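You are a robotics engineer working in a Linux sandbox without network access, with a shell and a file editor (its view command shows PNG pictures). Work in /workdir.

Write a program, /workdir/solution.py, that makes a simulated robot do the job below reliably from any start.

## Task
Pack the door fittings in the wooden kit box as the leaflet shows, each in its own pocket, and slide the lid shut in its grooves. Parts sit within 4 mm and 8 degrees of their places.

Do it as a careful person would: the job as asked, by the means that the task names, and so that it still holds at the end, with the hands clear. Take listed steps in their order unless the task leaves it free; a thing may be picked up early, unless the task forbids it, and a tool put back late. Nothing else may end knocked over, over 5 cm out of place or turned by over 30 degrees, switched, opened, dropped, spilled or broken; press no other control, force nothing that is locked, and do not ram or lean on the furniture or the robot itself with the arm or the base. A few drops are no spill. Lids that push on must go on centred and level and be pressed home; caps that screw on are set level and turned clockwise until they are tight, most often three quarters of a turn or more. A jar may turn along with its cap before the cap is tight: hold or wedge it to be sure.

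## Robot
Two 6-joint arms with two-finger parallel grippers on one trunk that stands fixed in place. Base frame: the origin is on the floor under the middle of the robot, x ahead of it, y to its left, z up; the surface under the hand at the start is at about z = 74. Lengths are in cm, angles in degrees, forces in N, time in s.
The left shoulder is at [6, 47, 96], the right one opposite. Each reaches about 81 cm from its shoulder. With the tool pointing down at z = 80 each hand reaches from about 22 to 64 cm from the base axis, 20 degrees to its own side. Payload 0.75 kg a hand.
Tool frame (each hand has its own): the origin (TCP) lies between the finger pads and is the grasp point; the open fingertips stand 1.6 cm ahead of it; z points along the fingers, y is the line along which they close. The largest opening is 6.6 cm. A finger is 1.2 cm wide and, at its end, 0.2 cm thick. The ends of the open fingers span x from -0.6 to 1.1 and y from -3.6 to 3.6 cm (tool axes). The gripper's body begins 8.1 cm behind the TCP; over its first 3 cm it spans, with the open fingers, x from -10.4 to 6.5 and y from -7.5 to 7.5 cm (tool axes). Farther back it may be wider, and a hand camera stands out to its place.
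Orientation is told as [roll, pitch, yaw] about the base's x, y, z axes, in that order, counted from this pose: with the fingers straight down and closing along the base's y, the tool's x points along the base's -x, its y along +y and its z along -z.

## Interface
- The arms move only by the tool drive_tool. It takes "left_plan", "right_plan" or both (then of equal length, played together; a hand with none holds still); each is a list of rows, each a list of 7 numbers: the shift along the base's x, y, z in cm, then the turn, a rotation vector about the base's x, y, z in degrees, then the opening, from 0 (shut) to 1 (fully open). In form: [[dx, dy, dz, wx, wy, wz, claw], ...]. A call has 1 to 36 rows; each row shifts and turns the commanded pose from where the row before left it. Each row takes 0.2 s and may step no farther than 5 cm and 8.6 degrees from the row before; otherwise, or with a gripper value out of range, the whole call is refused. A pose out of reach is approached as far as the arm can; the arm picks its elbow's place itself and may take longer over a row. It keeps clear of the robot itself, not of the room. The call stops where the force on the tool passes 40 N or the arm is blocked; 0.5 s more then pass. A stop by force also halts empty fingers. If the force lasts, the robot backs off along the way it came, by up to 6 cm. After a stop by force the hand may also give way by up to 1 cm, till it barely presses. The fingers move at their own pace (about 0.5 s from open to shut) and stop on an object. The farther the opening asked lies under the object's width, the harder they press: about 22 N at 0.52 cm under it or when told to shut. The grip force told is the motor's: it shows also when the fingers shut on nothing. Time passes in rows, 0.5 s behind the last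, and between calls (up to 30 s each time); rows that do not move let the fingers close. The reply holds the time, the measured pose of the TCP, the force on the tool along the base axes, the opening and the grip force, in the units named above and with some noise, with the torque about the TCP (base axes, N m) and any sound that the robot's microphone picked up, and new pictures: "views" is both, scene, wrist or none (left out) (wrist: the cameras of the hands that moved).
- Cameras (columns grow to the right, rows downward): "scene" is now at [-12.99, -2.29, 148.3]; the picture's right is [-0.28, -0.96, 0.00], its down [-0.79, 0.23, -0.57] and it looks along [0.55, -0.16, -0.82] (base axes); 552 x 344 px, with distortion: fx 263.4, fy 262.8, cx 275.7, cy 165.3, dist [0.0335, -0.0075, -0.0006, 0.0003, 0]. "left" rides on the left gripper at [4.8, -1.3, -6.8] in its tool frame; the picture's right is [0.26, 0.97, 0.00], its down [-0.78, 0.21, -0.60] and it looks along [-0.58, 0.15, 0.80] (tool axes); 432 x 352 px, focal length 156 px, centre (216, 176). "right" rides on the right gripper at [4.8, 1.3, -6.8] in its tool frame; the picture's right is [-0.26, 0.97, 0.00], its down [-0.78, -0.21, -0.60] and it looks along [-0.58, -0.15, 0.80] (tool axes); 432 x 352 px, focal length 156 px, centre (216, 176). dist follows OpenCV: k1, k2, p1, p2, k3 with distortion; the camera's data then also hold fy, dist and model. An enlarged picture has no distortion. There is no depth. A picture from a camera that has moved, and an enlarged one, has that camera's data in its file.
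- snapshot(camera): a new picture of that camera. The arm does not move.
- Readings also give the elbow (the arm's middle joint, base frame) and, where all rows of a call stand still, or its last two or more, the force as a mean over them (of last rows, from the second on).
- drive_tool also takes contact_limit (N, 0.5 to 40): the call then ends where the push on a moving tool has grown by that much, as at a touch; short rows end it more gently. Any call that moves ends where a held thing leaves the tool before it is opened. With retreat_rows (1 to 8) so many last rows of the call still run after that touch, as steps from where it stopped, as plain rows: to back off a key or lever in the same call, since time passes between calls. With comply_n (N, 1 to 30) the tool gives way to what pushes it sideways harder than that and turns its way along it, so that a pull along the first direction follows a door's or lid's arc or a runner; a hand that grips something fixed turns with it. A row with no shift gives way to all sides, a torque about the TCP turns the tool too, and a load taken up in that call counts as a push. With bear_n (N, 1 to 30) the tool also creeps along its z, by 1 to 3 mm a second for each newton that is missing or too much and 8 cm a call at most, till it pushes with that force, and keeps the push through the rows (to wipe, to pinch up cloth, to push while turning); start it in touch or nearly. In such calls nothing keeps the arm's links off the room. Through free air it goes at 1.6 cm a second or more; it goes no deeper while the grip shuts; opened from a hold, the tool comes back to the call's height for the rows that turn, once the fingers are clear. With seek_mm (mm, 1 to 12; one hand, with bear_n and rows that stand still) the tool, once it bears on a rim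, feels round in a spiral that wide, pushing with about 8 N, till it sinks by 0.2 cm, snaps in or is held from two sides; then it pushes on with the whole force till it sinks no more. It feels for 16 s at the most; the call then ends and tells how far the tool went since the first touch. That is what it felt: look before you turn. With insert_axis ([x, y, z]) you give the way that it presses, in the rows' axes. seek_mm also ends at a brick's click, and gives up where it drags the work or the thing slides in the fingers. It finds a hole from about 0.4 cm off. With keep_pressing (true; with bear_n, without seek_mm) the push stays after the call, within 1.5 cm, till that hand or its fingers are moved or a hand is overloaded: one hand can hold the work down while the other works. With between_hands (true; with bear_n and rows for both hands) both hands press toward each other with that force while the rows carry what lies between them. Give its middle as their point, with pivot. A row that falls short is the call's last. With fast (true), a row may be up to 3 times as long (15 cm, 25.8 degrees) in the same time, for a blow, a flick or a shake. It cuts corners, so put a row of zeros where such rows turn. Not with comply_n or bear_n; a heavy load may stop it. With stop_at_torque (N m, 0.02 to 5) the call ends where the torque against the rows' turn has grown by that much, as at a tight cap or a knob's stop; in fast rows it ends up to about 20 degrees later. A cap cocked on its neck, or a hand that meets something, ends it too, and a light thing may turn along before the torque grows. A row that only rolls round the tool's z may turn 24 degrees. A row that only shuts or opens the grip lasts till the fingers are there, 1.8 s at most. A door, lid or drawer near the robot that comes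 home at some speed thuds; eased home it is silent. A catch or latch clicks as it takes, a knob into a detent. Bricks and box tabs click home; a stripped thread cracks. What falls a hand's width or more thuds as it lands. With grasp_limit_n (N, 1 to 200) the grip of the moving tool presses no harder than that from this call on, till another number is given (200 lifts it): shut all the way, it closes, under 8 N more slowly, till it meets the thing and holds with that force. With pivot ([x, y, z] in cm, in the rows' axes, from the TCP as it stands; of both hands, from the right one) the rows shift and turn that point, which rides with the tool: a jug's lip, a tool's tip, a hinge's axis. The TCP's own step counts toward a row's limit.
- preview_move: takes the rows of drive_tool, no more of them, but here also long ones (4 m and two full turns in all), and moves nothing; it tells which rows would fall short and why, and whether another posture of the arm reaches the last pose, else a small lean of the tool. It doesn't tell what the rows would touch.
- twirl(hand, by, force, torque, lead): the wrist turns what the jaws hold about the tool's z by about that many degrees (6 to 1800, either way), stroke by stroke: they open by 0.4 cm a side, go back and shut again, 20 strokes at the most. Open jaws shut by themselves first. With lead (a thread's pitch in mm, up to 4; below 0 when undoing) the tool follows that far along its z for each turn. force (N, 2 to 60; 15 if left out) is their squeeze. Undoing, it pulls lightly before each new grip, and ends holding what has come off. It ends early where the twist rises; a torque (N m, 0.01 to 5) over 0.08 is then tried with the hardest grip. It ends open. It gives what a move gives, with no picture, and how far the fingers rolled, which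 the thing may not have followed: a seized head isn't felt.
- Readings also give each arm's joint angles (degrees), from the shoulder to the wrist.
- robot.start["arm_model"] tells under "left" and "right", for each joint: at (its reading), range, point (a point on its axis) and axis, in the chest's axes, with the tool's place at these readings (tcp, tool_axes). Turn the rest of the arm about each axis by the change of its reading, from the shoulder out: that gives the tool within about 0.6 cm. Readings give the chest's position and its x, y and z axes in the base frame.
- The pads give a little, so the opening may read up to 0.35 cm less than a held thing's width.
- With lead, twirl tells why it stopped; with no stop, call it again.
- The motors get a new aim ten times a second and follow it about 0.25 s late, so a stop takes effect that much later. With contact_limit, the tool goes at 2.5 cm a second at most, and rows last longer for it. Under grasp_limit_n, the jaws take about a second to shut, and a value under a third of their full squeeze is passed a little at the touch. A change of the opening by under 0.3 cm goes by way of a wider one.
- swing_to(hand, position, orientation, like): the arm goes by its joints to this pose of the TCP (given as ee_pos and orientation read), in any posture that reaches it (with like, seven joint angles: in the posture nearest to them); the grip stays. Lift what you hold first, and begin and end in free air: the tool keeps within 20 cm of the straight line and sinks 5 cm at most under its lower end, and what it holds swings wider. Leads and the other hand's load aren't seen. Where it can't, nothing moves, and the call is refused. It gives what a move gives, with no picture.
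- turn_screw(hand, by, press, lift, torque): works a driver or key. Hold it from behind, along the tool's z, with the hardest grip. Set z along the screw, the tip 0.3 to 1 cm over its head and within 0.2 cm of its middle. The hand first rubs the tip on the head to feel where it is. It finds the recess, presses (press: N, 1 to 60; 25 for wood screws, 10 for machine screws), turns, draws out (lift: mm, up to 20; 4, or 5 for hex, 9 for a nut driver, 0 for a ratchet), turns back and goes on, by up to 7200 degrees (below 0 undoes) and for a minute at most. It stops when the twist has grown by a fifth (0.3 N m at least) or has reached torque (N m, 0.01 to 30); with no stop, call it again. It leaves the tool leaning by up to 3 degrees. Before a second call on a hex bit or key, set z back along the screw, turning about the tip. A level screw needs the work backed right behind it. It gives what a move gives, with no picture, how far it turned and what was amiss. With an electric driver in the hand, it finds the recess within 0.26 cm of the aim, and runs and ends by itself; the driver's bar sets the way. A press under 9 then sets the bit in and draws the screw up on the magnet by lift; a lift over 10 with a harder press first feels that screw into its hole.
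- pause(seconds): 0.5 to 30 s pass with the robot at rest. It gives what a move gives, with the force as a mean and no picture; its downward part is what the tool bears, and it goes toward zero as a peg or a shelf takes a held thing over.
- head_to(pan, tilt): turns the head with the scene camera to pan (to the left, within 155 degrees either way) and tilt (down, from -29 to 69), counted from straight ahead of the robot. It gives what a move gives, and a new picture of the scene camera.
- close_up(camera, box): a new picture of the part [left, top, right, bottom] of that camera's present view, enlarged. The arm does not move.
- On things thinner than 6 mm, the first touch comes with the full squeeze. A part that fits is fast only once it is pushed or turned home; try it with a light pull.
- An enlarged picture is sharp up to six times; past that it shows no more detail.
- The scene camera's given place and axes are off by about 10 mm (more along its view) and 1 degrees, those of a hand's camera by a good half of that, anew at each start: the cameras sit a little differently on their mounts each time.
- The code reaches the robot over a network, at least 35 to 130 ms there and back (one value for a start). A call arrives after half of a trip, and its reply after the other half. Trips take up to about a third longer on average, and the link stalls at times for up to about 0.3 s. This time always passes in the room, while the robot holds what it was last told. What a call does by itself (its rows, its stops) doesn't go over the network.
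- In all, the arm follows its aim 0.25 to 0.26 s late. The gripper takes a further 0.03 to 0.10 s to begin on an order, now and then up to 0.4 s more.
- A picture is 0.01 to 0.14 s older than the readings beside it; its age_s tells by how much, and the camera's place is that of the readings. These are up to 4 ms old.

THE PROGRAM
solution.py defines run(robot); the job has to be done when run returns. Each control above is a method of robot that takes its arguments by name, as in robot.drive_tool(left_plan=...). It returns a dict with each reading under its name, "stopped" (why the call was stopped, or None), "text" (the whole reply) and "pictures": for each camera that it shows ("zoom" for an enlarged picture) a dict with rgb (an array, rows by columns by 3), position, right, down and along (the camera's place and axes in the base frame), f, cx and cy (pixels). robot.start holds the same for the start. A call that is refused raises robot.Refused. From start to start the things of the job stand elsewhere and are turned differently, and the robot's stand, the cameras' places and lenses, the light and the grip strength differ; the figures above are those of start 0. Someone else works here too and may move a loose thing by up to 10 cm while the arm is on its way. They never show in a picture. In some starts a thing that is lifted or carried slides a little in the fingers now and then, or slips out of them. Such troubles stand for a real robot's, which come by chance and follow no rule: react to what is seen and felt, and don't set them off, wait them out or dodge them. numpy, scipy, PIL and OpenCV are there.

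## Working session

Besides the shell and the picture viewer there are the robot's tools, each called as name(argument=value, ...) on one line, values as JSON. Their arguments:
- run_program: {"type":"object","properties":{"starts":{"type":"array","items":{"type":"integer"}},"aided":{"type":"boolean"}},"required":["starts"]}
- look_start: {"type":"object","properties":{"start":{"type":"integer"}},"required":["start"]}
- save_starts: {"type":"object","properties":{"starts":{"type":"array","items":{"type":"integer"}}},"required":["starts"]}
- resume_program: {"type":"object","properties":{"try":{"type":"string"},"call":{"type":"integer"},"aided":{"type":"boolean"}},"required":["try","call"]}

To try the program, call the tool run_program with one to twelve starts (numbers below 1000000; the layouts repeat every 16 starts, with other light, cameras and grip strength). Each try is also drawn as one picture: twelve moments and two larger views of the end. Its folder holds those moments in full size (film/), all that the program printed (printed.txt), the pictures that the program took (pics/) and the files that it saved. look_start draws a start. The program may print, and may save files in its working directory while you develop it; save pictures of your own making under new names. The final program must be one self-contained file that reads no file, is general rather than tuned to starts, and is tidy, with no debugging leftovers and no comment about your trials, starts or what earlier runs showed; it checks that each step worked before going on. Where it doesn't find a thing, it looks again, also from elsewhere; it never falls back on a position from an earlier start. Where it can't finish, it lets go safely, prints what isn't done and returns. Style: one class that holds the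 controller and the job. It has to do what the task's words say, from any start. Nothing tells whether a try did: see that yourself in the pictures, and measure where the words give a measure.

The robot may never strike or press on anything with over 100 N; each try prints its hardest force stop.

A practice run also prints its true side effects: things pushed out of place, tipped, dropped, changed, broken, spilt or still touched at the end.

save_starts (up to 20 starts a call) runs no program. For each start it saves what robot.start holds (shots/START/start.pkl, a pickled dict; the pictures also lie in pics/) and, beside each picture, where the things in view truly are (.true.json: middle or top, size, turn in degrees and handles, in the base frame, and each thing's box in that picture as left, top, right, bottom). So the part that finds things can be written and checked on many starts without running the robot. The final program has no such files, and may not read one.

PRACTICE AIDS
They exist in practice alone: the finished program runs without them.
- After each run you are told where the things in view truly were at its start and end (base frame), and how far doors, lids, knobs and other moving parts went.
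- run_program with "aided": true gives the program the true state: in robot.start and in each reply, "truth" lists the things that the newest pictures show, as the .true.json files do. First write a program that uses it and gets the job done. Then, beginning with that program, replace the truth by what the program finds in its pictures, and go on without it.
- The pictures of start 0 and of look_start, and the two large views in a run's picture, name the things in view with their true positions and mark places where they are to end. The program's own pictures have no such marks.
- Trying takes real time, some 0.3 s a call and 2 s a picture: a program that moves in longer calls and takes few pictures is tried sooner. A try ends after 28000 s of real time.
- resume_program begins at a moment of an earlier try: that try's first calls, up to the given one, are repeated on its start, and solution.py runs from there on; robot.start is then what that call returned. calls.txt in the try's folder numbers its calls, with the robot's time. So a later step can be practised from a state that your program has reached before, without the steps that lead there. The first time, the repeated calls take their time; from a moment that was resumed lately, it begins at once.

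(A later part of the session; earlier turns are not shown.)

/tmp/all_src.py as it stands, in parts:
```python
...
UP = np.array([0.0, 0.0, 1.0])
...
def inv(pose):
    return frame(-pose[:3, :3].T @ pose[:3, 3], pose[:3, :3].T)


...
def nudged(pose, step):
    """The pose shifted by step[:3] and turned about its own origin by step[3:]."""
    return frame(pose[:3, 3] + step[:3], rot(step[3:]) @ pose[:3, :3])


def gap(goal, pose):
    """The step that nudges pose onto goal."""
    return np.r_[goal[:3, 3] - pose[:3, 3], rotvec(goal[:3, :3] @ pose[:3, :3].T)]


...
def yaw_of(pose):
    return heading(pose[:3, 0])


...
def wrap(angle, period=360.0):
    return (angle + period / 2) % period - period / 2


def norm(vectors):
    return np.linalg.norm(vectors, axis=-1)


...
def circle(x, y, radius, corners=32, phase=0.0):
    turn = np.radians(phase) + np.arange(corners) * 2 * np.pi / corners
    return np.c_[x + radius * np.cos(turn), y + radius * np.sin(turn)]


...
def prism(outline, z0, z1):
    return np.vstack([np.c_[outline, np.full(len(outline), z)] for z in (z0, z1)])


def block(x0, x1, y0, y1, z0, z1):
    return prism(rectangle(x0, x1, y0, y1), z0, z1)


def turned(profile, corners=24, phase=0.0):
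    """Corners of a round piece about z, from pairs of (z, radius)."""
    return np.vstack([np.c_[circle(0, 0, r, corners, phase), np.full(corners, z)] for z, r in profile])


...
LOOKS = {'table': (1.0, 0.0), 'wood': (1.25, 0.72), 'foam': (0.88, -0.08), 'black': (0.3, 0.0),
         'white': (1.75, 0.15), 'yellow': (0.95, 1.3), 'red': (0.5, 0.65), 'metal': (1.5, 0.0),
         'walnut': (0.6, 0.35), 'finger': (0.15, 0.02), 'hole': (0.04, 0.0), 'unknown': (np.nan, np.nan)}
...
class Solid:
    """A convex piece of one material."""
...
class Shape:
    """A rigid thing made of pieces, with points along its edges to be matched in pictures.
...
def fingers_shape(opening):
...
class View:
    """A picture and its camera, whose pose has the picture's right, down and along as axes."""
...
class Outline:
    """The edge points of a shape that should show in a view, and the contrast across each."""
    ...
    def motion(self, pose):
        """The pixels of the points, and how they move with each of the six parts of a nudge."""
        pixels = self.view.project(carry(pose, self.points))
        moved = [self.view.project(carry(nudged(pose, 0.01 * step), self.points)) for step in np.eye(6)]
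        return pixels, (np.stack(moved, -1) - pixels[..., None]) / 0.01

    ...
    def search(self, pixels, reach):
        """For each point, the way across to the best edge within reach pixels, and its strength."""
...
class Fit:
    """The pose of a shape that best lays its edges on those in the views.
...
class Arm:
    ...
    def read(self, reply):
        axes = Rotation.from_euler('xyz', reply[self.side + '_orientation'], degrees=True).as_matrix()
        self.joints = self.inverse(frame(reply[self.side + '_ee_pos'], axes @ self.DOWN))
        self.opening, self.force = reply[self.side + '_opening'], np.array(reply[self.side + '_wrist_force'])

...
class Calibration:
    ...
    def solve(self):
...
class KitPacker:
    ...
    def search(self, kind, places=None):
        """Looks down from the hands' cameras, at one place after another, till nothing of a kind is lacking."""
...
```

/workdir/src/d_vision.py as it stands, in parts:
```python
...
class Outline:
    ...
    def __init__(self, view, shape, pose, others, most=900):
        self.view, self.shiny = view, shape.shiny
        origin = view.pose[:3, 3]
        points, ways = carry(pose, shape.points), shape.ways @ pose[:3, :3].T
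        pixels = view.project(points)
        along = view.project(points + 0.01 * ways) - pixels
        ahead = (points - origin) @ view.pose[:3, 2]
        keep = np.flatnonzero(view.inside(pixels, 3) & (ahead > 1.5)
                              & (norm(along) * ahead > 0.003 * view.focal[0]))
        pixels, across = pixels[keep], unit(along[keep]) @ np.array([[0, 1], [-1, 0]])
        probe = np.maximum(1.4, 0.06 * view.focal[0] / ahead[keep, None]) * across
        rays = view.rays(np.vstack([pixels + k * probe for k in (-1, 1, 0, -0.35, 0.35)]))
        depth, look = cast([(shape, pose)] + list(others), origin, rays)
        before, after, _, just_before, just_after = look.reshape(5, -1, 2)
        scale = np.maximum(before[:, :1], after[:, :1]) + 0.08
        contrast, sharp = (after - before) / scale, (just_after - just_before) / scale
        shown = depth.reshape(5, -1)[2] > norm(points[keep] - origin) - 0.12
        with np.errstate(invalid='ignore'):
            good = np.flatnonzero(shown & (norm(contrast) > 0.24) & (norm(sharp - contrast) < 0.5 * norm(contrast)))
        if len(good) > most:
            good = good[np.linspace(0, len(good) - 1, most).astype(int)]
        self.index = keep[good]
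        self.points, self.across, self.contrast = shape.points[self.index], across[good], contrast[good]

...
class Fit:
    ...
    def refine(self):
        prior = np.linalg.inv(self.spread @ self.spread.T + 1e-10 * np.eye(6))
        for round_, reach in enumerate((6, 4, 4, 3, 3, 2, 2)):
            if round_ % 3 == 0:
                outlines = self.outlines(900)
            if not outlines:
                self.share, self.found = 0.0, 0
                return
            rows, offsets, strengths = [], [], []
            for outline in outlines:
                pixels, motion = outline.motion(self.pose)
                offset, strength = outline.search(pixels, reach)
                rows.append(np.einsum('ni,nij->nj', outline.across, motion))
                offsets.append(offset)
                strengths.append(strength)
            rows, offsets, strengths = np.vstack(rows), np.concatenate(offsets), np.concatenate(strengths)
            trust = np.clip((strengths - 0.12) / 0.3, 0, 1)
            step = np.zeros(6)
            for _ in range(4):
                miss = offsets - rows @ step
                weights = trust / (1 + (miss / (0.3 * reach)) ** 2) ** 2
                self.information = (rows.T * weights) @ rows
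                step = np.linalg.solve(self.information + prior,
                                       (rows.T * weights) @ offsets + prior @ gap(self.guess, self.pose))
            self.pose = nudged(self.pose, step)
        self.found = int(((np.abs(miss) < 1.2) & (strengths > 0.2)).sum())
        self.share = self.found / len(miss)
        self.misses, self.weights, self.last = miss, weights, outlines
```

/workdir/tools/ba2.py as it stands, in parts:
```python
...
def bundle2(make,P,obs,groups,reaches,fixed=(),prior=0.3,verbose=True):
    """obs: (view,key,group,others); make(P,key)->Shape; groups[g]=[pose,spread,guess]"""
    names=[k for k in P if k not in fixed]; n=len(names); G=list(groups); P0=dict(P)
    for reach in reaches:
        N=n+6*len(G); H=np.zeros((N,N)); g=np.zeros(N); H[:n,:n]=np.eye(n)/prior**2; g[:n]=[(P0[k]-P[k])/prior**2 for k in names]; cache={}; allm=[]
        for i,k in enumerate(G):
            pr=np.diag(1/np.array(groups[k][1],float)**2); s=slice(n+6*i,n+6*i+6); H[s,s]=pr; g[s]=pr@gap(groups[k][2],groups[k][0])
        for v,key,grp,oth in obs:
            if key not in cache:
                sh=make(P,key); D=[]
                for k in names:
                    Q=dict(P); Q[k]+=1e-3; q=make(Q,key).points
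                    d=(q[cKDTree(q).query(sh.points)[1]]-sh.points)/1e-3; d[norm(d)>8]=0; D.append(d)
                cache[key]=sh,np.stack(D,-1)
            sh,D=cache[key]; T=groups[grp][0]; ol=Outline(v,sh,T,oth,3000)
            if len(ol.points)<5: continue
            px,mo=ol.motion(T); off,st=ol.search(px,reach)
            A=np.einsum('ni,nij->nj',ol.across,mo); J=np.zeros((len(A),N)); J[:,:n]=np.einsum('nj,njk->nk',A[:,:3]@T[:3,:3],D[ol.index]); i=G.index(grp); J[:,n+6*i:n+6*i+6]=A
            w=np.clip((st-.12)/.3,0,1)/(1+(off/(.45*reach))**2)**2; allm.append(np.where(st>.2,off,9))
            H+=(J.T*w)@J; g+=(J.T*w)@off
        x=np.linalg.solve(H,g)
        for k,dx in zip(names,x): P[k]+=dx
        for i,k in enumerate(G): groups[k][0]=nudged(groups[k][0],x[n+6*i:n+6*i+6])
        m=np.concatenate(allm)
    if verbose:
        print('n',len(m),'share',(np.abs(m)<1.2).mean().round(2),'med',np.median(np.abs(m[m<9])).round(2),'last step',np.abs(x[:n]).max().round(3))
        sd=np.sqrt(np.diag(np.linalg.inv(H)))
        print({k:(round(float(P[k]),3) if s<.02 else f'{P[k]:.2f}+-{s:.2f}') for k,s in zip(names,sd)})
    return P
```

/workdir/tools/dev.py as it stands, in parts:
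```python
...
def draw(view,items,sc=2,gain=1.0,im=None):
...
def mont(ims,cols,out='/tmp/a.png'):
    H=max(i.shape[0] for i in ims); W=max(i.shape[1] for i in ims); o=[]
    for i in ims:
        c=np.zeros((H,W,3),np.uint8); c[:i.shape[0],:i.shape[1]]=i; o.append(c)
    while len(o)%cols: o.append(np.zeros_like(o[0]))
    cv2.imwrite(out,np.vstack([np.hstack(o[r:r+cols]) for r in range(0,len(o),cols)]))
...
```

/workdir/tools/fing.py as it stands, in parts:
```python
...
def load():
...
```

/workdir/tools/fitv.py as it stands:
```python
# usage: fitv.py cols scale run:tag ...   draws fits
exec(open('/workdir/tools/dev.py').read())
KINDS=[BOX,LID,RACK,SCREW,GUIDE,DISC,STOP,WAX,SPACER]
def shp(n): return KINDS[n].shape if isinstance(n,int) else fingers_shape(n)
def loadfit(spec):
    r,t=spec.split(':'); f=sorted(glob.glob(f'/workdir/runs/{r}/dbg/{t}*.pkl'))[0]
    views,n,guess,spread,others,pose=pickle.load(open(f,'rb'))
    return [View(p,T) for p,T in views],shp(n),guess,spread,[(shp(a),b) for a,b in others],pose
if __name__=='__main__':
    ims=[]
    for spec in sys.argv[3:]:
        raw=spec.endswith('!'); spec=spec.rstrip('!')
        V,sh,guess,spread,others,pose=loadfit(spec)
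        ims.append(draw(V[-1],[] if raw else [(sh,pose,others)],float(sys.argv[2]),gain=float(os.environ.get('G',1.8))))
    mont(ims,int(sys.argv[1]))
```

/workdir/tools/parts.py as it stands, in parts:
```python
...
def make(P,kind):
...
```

resume_program(try="014_start6", call=57, aided=true)

```text
start 6: the program ran to its end; ended at 421 s after 90 calls; force stops 0; side effects: none; picture: runs/019_start6/film.png
truly, at the start (base frame, cm): wooden kit box middle [54.5, -0.3, 77.4], turned -93.0 degrees; sliding lid middle [32.6, -4.1, 75.2], turned -95.0 degrees; wall spacer middle [32.5, 36.4, 75.9], turned -34.0 degrees; wall spacer middle [36.0, 27.3, 75.9], turned 162.0 degrees; wall spacer middle [40.2, 19.2, 75.9], turned -92.0 degrees; wall spacer middle [32.7, 21.5, 75.9], turned -146.0 degrees; coach screw middle [27.5, 21.1, 74.6], turned 174.0 degrees; coach screw middle [58.6, 29.8, 74.6], turned -85.0 degrees; coach screw middle [51.6, 35.2, 74.6], turned 90.0 degrees; coach screw middle [57.8, 22.9, 74.6], turned 150.0 degrees; track stop middle [58.7, -20.7, 75.8], turned 113.0 degrees; track stop middle [52.5, -38.5, 75.8], turned -114.0 degrees; anti-jump disc middle [37.0, -36.3, 74.9], turned -81.0 degrees; anti-jump disc middle [26.1, -34.1, 74.9], turned -26.0 degrees; floor guide middle [41.1, -29.4, 75.7], turned -84.0 degrees; wax pot middle [60.3, -33.5, 76.3], turned -171.0 degrees
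truly, at the end (base frame, cm): wooden kit box middle [34.8, -0.7, 77.4], turned -91.0 degrees; sliding lid middle [26.3, -72.4, 76.9], turned -100.0 degrees; wall spacer middle [32.5, 36.4, 75.9], turned -34.0 degrees; wall spacer middle [36.0, 27.3, 75.9], turned 162.0 degrees; wall spacer middle [40.2, 19.2, 75.9], turned -92.0 degrees; wall spacer middle [32.7, 21.5, 75.9], turned -146.0 degrees; coach screw middle [27.5, 21.1, 74.6], turned 174.0 degrees; coach screw middle [58.6, 29.8, 74.6], turned -85.0 degrees; coach screw middle [51.6, 35.2, 74.6], turned 90.0 degrees; track stop middle [58.7, -20.7, 75.8], turned 113.0 degrees; track stop middle [52.5, -38.5, 75.8], turned -114.0 degrees; anti-jump disc middle [37.0, -36.3, 74.9], turned -81.0 degrees; anti-jump disc middle [26.1, -34.1, 74.9], turned -26.0 degrees; floor guide middle [41.1, -29.4, 75.7], turned -84.0 degrees; wax pot middle [60.3, -33.5, 76.3], turned -171.0 degrees; screw rest middle [48.2, 27.5, 75.0], turned -90.0 degrees
```

```bash
cd /workdir; cat runs/019_start6/out.txt; cat > /tmp/v.py <<'E'
__name__='x'
exec(open('/workdir/tools/fitv.py').read())
ims=[]
for r in ('018_start0','019_start6'):
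    D=pickle.load(open(f'/workdir/runs/{r}/dbg/parts.pkl','rb'))
    for ki in (4,5,7,8):
        L=[d for d in D if d[0]==ki]
        for d in (L[0],L[len(L)//2]):
            ims.append(draw(View(*d[2]),[],1.0,1.5))
mont(ims,4)
E
python3 /tmp/v.py
```

```text
[71 219] track stop [ 53.14 -38.69  75.8 ] 7
[86 259] anti-jump disc [ 37.69 -36.49  74.91] 7
[101 301] wax pot [ 61.12 -33.82  76.3 ] 7
[116 341] floor guide [ 41.77 -29.64  75.7 ] 7
[131 379] track stop [ 59.34 -20.92  75.8 ] 7
[147 420] wall spacer [40.95 19.09 75.91] 7
[147 420] END real 215 cpu 4
```

View /tmp/a.png

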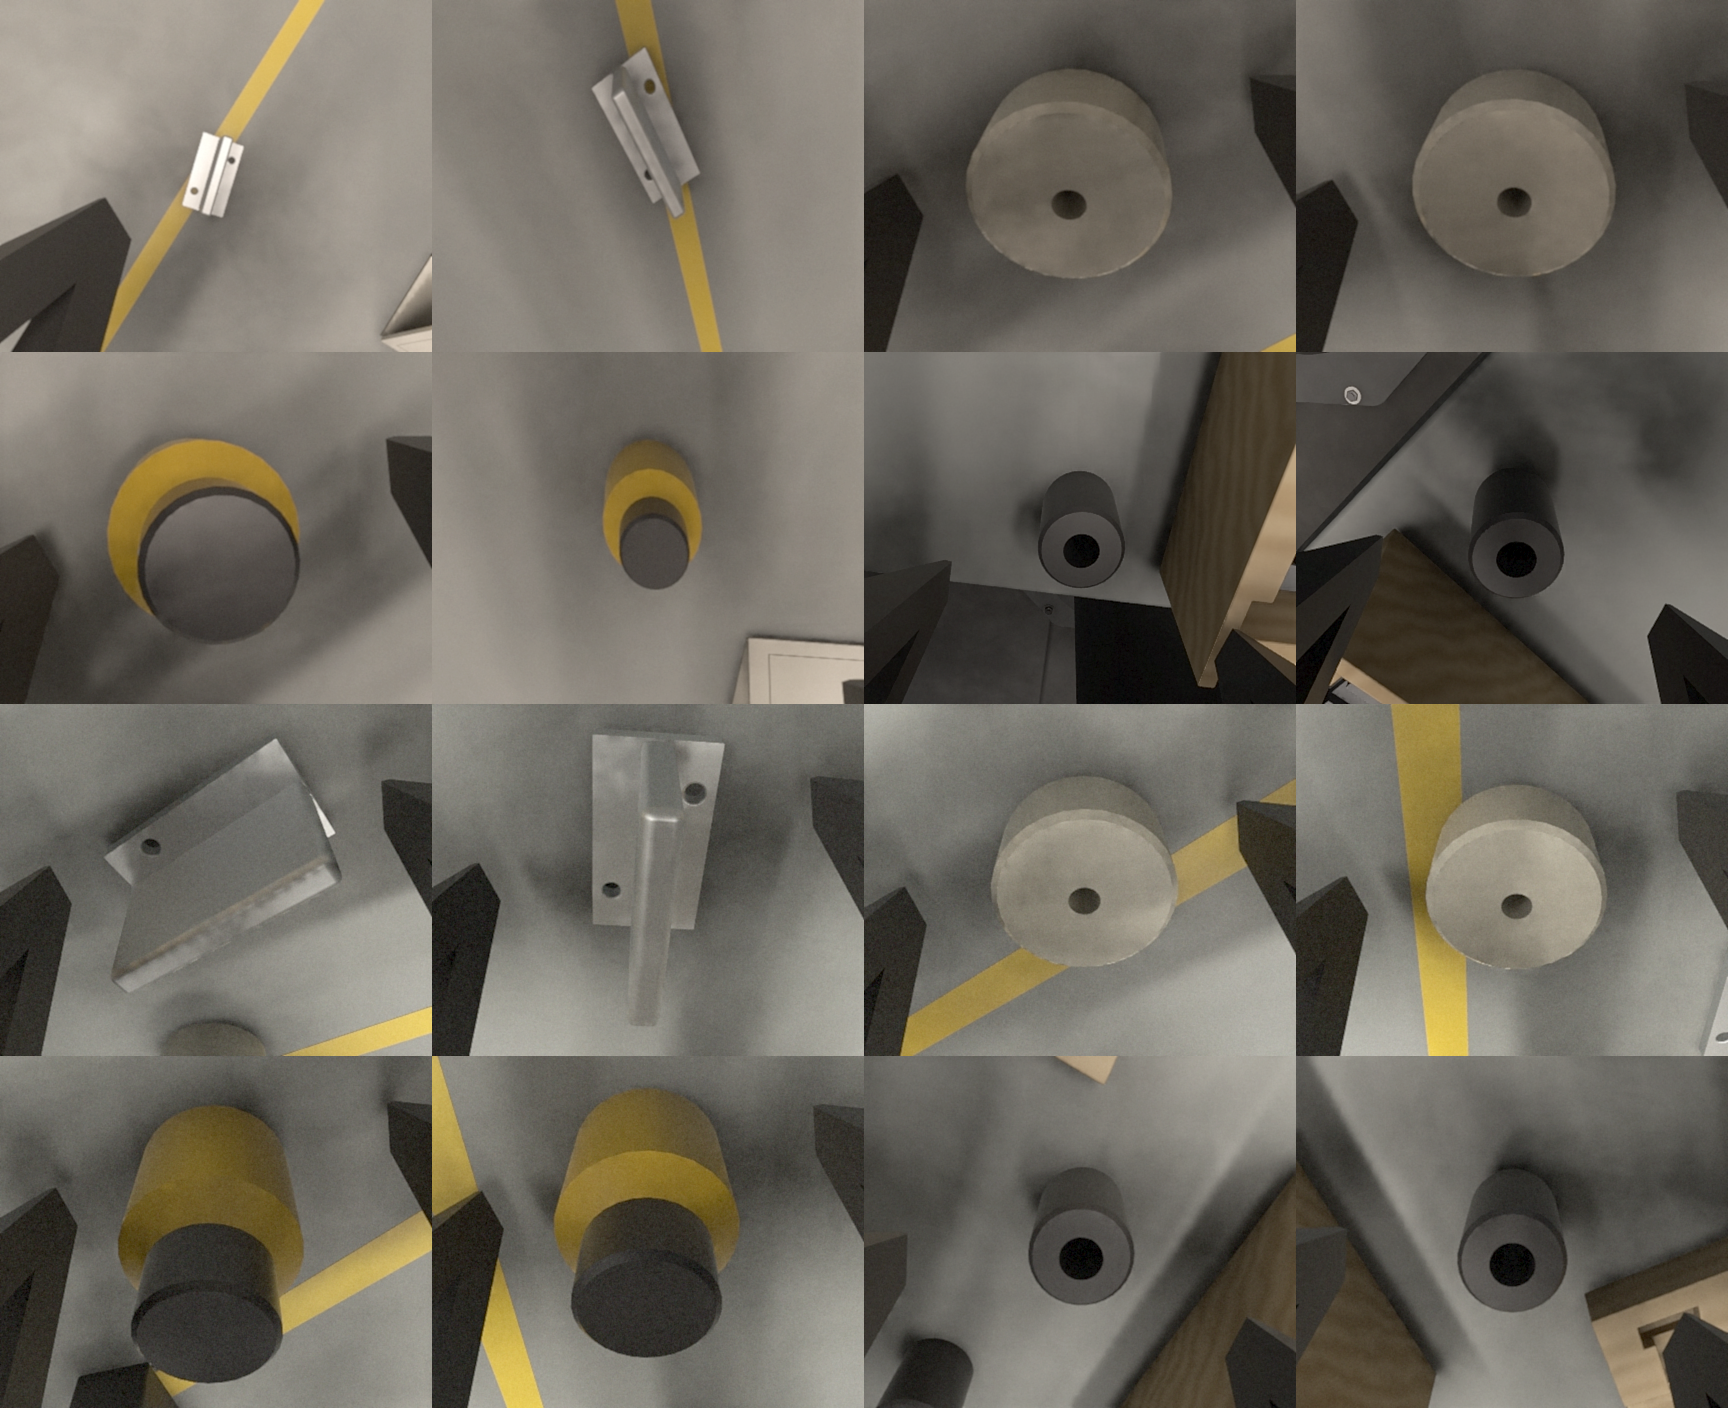

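```bash
cd /workdir; cat > tools/ba3.py <<'E'
__name__='x'
exec(open('/workdir/tools/fitv.py').read())
from scipy.spatial import cKDTree
def bundle3(make,P,ki,fixed=(),reaches=(7,6,5,4,4,3,3,3,2,2,2),prior=.3,show=(),runs=('018_start0','019_start6')):
    kind=KINDS[ki]; obs=[]; T={}
    for r in runs:
        for d in pickle.load(open(f'/workdir/runs/{r}/dbg/parts.pkl','rb')):
            if d[0]==ki:
                g=(r,d[1]); pose=d[3].copy()
                if kind.axis is None and abs(wrap(yaw_of(pose)-d[5]['yaw'],360/len(kind.turns)))>90: pose=nudged(pose,np.r_[-pose[:3,0],0,0,180])
                T.setdefault(g,[pose,pose]); obs.append([View(*d[2]),g,np.zeros(6),[(fingers_shape(6.6),d[4])]])
    names=[k for k in P if k not in fixed]; n=len(names); G=list(T); P0=dict(P); sh=make(P)
    for o in obs:
        f=Fit([o[0]],sh,T[o[1]][0],[.25,.25,.08,.2,.2,.01 if kind.axis else 3],o[3]); o[2]=gap(f.pose,T[o[1]][0])
    for reach in reaches:
        N=n+6*len(G)+6*len(obs); H=np.zeros((N,N)); g=np.zeros(N); H[:n,:n]=np.eye(n)/prior**2; g[:n]=[(P0[k]-P[k])/prior**2 for k in names]; allm=[]
        sh=make(P); D=[]
        for k in names:
            Q=dict(P); Q[k]+=1e-3; q=make(Q).points; d=(q[cKDTree(q).query(sh.points)[1]]-sh.points)/1e-3; d[norm(d)>8]=0; D.append(d)
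        D=np.stack(D,-1)
        for i,k in enumerate(G):
            pr=np.diag(1/np.array([1,1,.1,.1,.1,.01 if kind.axis else 10])**2); s=slice(n+6*i,n+6*i+6); H[s,s]=pr; g[s]=pr@gap(T[k][1],T[k][0])
        for j,(v,grp,e,oth) in enumerate(obs):
            s=slice(n+6*len(G)+6*j,n+6*len(G)+6*j+6); pr=np.diag(1/np.array([.05,.05,.04,.2,.2,.01 if kind.axis else .2])**2); H[s,s]+=pr; g[s]+=-pr@e
            pose=nudged(T[grp][0],e); ol=Outline(v,sh,pose,oth,3000)
            if len(ol.points)<5: continue
            px,mo=ol.motion(pose); off,st=ol.search(px,reach)
            A=np.einsum('ni,nij->nj',ol.across,mo); J=np.zeros((len(A),N)); J[:,:n]=np.einsum('nj,njk->nk',A[:,:3]@pose[:3,:3],D[ol.index]); i=G.index(grp); J[:,n+6*i:n+6*i+6]=A; J[:,s]=A
            w=.2*np.clip((st-.12)/.3,0,1)/(1+(off/(.45*reach))**2)**2; allm.append(np.where(st>.2,off,9))
            H+=(J.T*w)@J; g+=(J.T*w)@off
        x=np.linalg.solve(H,g)
        for k,dx in zip(names,x): P[k]+=dx
        for i,k in enumerate(G): T[k][0]=nudged(T[k][0],x[n+6*i:n+6*i+6])
        for j,o in enumerate(obs): o[2]=o[2]+x[n+6*len(G)+6*j:][:6]
        m=np.concatenate(allm)
    print(kind.name,'n',len(m),'share',(np.abs(m)<1.2).mean().round(2),'med',np.median(np.abs(m[m<9])).round(2),'last step',np.abs(x[:n]).max().round(3))
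    sd=np.sqrt(np.diag(np.linalg.inv(H)))
    print({k:(round(float(P[k]),3) if s<.02 else f'{P[k]:.2f}+-{s:.2f}') for k,s in zip(names,sd)})
    print('objects dz',[round(T[k][0][2,3]-T[k][1][2,3],2) for k in G],'view rms',np.sqrt(np.mean([o[2]**2 for o in obs],0)))
    sh=make(P); return [draw(obs[i][0],[(sh,nudged(T[obs[i][1]][0],obs[i][2]),obs[i][3])],1.0,1.5) for i in show]
E
cat > /tmp/b1.py <<'E'
exec(open('/workdir/tools/ba3.py').read())
def stop(P):
    x0,x1,h,g=P['x0'],P['x1'],P['h'],P['g']
    body=[block(x0,x1,-g,g,P['z0'],P['zs'])]+[block(x0,x1,a,b,P['z0'],P['z1']) for a,b in((-h,-g),(g,h))]
    bumper=turned([(x1,P['r0']),(x1+P['l0'],P['r']),(P['xe']-P['l1'],P['r']),(P['xe'],P['r1'])],16)[:,[2,0,1]]+P['zb']*UP
    return Shape([Solid(p,'black') for p in body]+[Solid(bumper,'red')],.1)
ims=bundle3(stop,dict(x0=-2.27,x1=1.27,h=1.17,g=.42,z0=-1.77,z1=1.77,zs=-.3,r0=.62,l0=.12,r=.72,l1=.24,r1=.52,xe=2.3,zb=-.8),6,fixed=('x0','z1'),show=(1,8,15,24))
def disc(P): return Shape([Solid(turned([(P['z0'],P['r']-P['c0']),(P['z0']+P['c0'],P['r']),(.9-P['c'],P['r']),(.9,P['r']-P['c2'])],32),'white'),Solid(turned([(-.91,P['h']),(.905,P['h'])],12),'black')],.1)
ims+=bundle3(disc,dict(z0=-.9,r=1.7,c0=.12,c=.12,c2=.12,h=.29),5,show=(1,4,8,11))
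def wax(P): return Shape([Solid(turned([(P['z0'],P['r']-P['c0']),(P['z0']+P['c0'],P['r']),(P['z1'],P['r']),(P['z2'],P['r2'])],32),'yellow'),Solid(turned([(P['z2'],P['rc']),(2.3-P['c'],P['rc']),(2.3,P['rc']-P['c'])],24),'black')],.1)
ims+=bundle3(wax,dict(z0=-2.3,r=1.55,c0=.08,z1=.46,z2=1.0,r2=1.07,rc=1.07,c=.09),7,show=(1,4,8,11))
def spacer(P): return Shape([Solid(turned([(P['z0'],P['r']-P['c0']),(P['z0']+P['c0'],P['r']),(1.9-P['c'],P['r']),(1.9,P['r']-P['c'])],24),'black'),Solid(turned([(-1.9,P['h']),(1.905,P['h'])],16),'hole')],.1)
ims+=bundle3(spacer,dict(z0=-1.9,r=1.3,c0=.08,c=.08,h=.54),8,show=(1,4,8,11))
mont(ims,4)
E
python3 /tmp/b1.py
```

```text
track stop n 10882 share 0.73 med 0.4 last step 0.003
{'x1': 1.258, 'h': 1.146, 'g': 0.395, 'z0': -1.889, 'zs': -0.321, 'r0': 0.639, 'l0': 0.025, 'r': 0.701, 'l1': 0.301, 'r1': 0.497, 'xe': 2.29, 'zb': -0.924}
objects dz [np.float64(0.16), np.float64(0.18), np.float64(-0.08), np.float64(-0.03)] view rms [0.02 0.03 0.03 0.06 0.09 0.06]
anti-jump disc n 1952 share 0.91 med 0.22 last step 0.0
{'z0': '-0.90+-0.30', 'r': 1.706, 'c0': '0.12+-0.30', 'c': 0.117, 'c2': 0.088, 'h': 0.296}
objects dz [np.float64(0.16), np.float64(-0.06)] view rms [0.03 0.02 0.01 0.02 0.01 0.  ]
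wax pot n 5011 share 0.71 med 0.27 last step 0.001
{'z0': '-2.26+-0.21', 'r': 1.55, 'c0': '0.12+-0.21', 'z1': 0.499, 'z2': 1.006, 'r2': 1.05, 'rc': 1.052, 'c': 0.093}
objects dz [np.float64(0.13), np.float64(-0.14)] view rms [0.02 0.02 0.03 0.03 0.03 0.  ]
wall spacer n 3452 share 0.77 med 0.17 last step 0.0
{'z0': '-1.90+-0.21', 'r': 1.303, 'c0': '0.08+-0.21', 'c': 0.115, 'h': 0.548}
objects dz [np.float64(0.06), np.float64(0.13)] view rms [0.02 0.01 0.01 0.02 0.03 0.  ]
```

View /tmp/a.png

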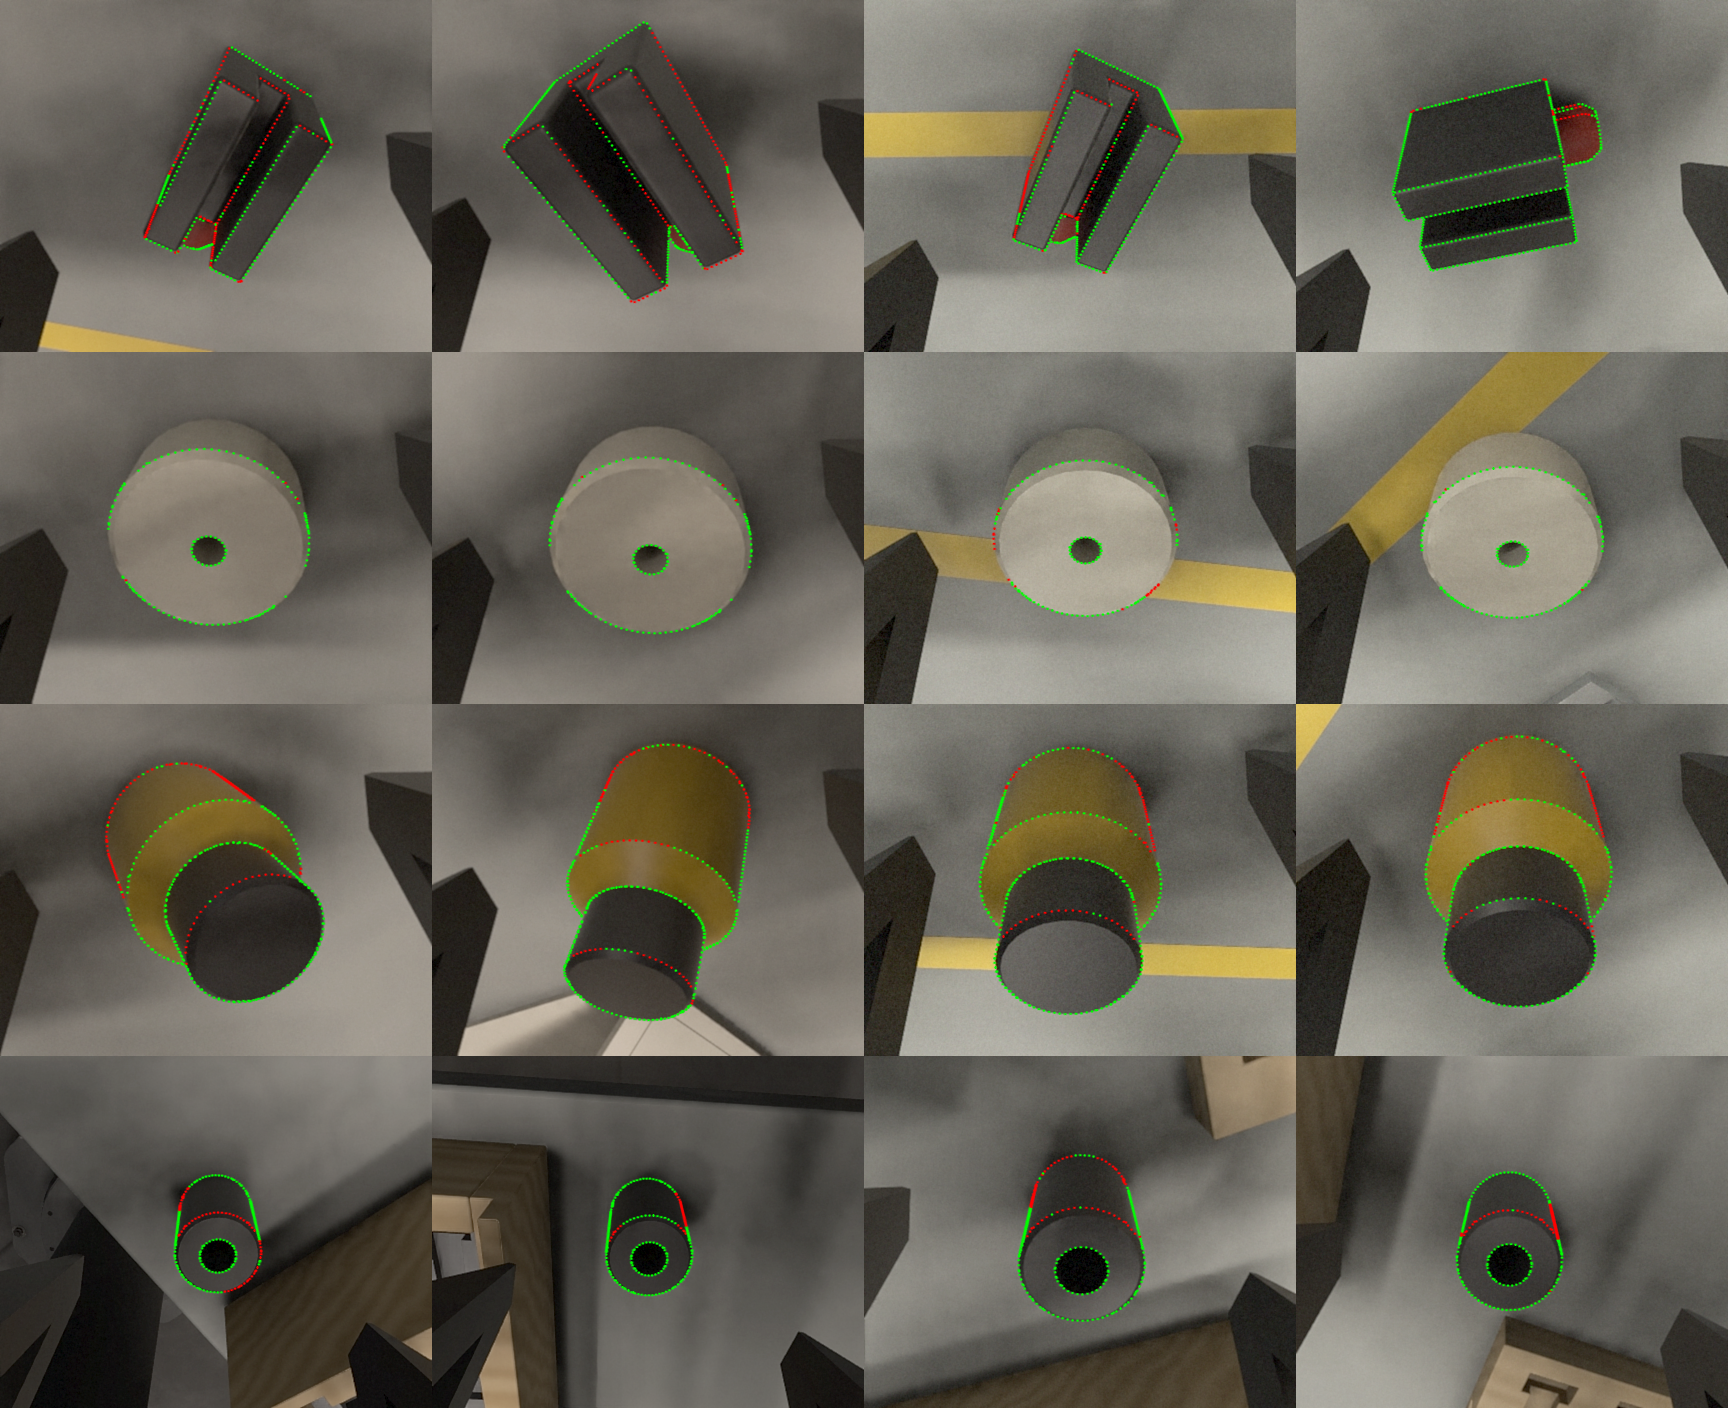

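```bash
cd /workdir; python3 - <<'E'
s=open('src/d_vision.py').read()
s=s.replace("""            good = np.flatnonzero(shown & (norm(contrast) > 0.24) & (norm(sharp - contrast) < 0.5 * norm(contrast)))
""","""            plain = (norm(contrast) > 0.24) & (norm(after - before) > 0.2)
            good = np.flatnonzero(shown & plain & (norm(sharp - contrast) < 0.5 * norm(contrast)))
""")
open('src/d_vision.py','w').write(s)
E
cat > /tmp/b1.py <<'E'
exec(open('/workdir/tools/ba3.py').read())
def eb(x0,x1,y0,y1,z0,z1,c):
    return np.vstack([block(x0+a,x1-a,y0+b,y1-b,z0+d,z1-d) for a,b,d in c*(1-np.eye(3))])
def stop(P):
    x0,x1,h,g,c=P['x0'],P['x1'],P['h'],P['g'],P['c']
    body=[eb(x0,x1,-h,h,P['z0'],P['zs'],c)]+[eb(x0,x1,a,b,P['z0'],P['z1'],c) for a,b in((-h,-g),(g,h))]
    bumper=turned([(x1,P['r']),(P['xe']-P['l1'],P['r']),(P['xe'],P['r1'])],16)[:,[2,0,1]]+P['zb']*UP
    return Shape([Solid(p,'black') for p in body]+[Solid(bumper,'red')],.1)
P=lambda:dict(x0=-2.3,x1=1.3,h=1.2,g=.4,z0=-1.8,z1=1.8,zs=-.3,c=.06,r=.7,l1=.3,r1=.5,xe=2.3,zb=-.85)
bundle3(stop,P(),6,fixed=('x0','z1'))
ims=bundle3(stop,P(),6,fixed=('x0','z1','z0','h','xe'),show=(1,3,8,11,15,18,22,24))
LOOKS['rough']=(0.5,0)
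def guide(P):
    pieces=[Solid(block(-P['w'],P['w'],-P['l'],P['l'],-1.7,P['t']),'metal'),Solid(eb(-P['f'],P['f'],-P['fl'],P['fl'],P['t']-.2,1.7,P['c']),'metal')]
    pieces+=[Solid(prism(circle(s*P['hx'],s*P['hy'],P['hr'],12),-1.7,P['t']+.005),'hole') for s in (1,-1)]
    return Shape(pieces,.1,shiny=True)
for hy in (1.2,-1.2):
    o=bundle3(guide,dict(w=1.2,l=2.2,t=-1.45,f=.25,fl=2.2,c=.06,hx=.75,hy=hy,hr=.22),4,show=(1,8,10,11)); ims+=o
mont(ims,4)
E
python3 /tmp/b1.py
```

```text
track stop n 11149 share 0.9 med 0.27 last step 0.001
{'x1': 1.253, 'h': 1.179, 'g': 0.375, 'z0': -1.788, 'zs': -0.197, 'c': 0.04, 'r': 0.7, 'l1': 0.294, 'r1': 0.501, 'xe': 2.279, 'zb': -0.889}
objects dz [np.float64(0.1), np.float64(0.11), np.float64(-0.12), np.float64(-0.1)] view rms [0.02 0.02 0.01 0.03 0.06 0.05]
track stop n 10295 share 0.89 med 0.28 last step 0.002
{'x1': 1.285, 'g': 0.366, 'zs': -0.177, 'c': 0.067, 'r': 0.707, 'l1': 0.297, 'r1': 0.515, 'zb': -0.913}
objects dz [np.float64(0.07), np.float64(0.07), np.float64(-0.15), np.float64(-0.13)] view rms [0.02 0.03 0.02 0.04 0.05 0.05]
floor guide n 5520 share 0.81 med 0.3 last step 0.001
{'w': 1.199, 'l': 2.217, 't': -1.313, 'f': 0.241, 'fl': 2.191, 'c': 0.001, 'hx': 0.779, 'hy': 1.203, 'hr': 0.226}
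objects dz [np.float64(0.17), np.float64(-0.09)] view rms [0.03 0.02 0.03 0.15 0.06 0.07]
floor guide n 5527 share 0.76 med 0.28 last step 0.002
{'w': 1.196, 'l': 2.217, 't': -1.313, 'f': 0.242, 'fl': 2.189, 'c': 0.001, 'hx': '0.76+-0.02', 'hy': '-1.17+-0.02', 'hr': 0.218}
objects dz [np.float64(0.17), np.float64(-0.09)] view rms [0.03 0.02 0.03 0.13 0.06 0.07]
```

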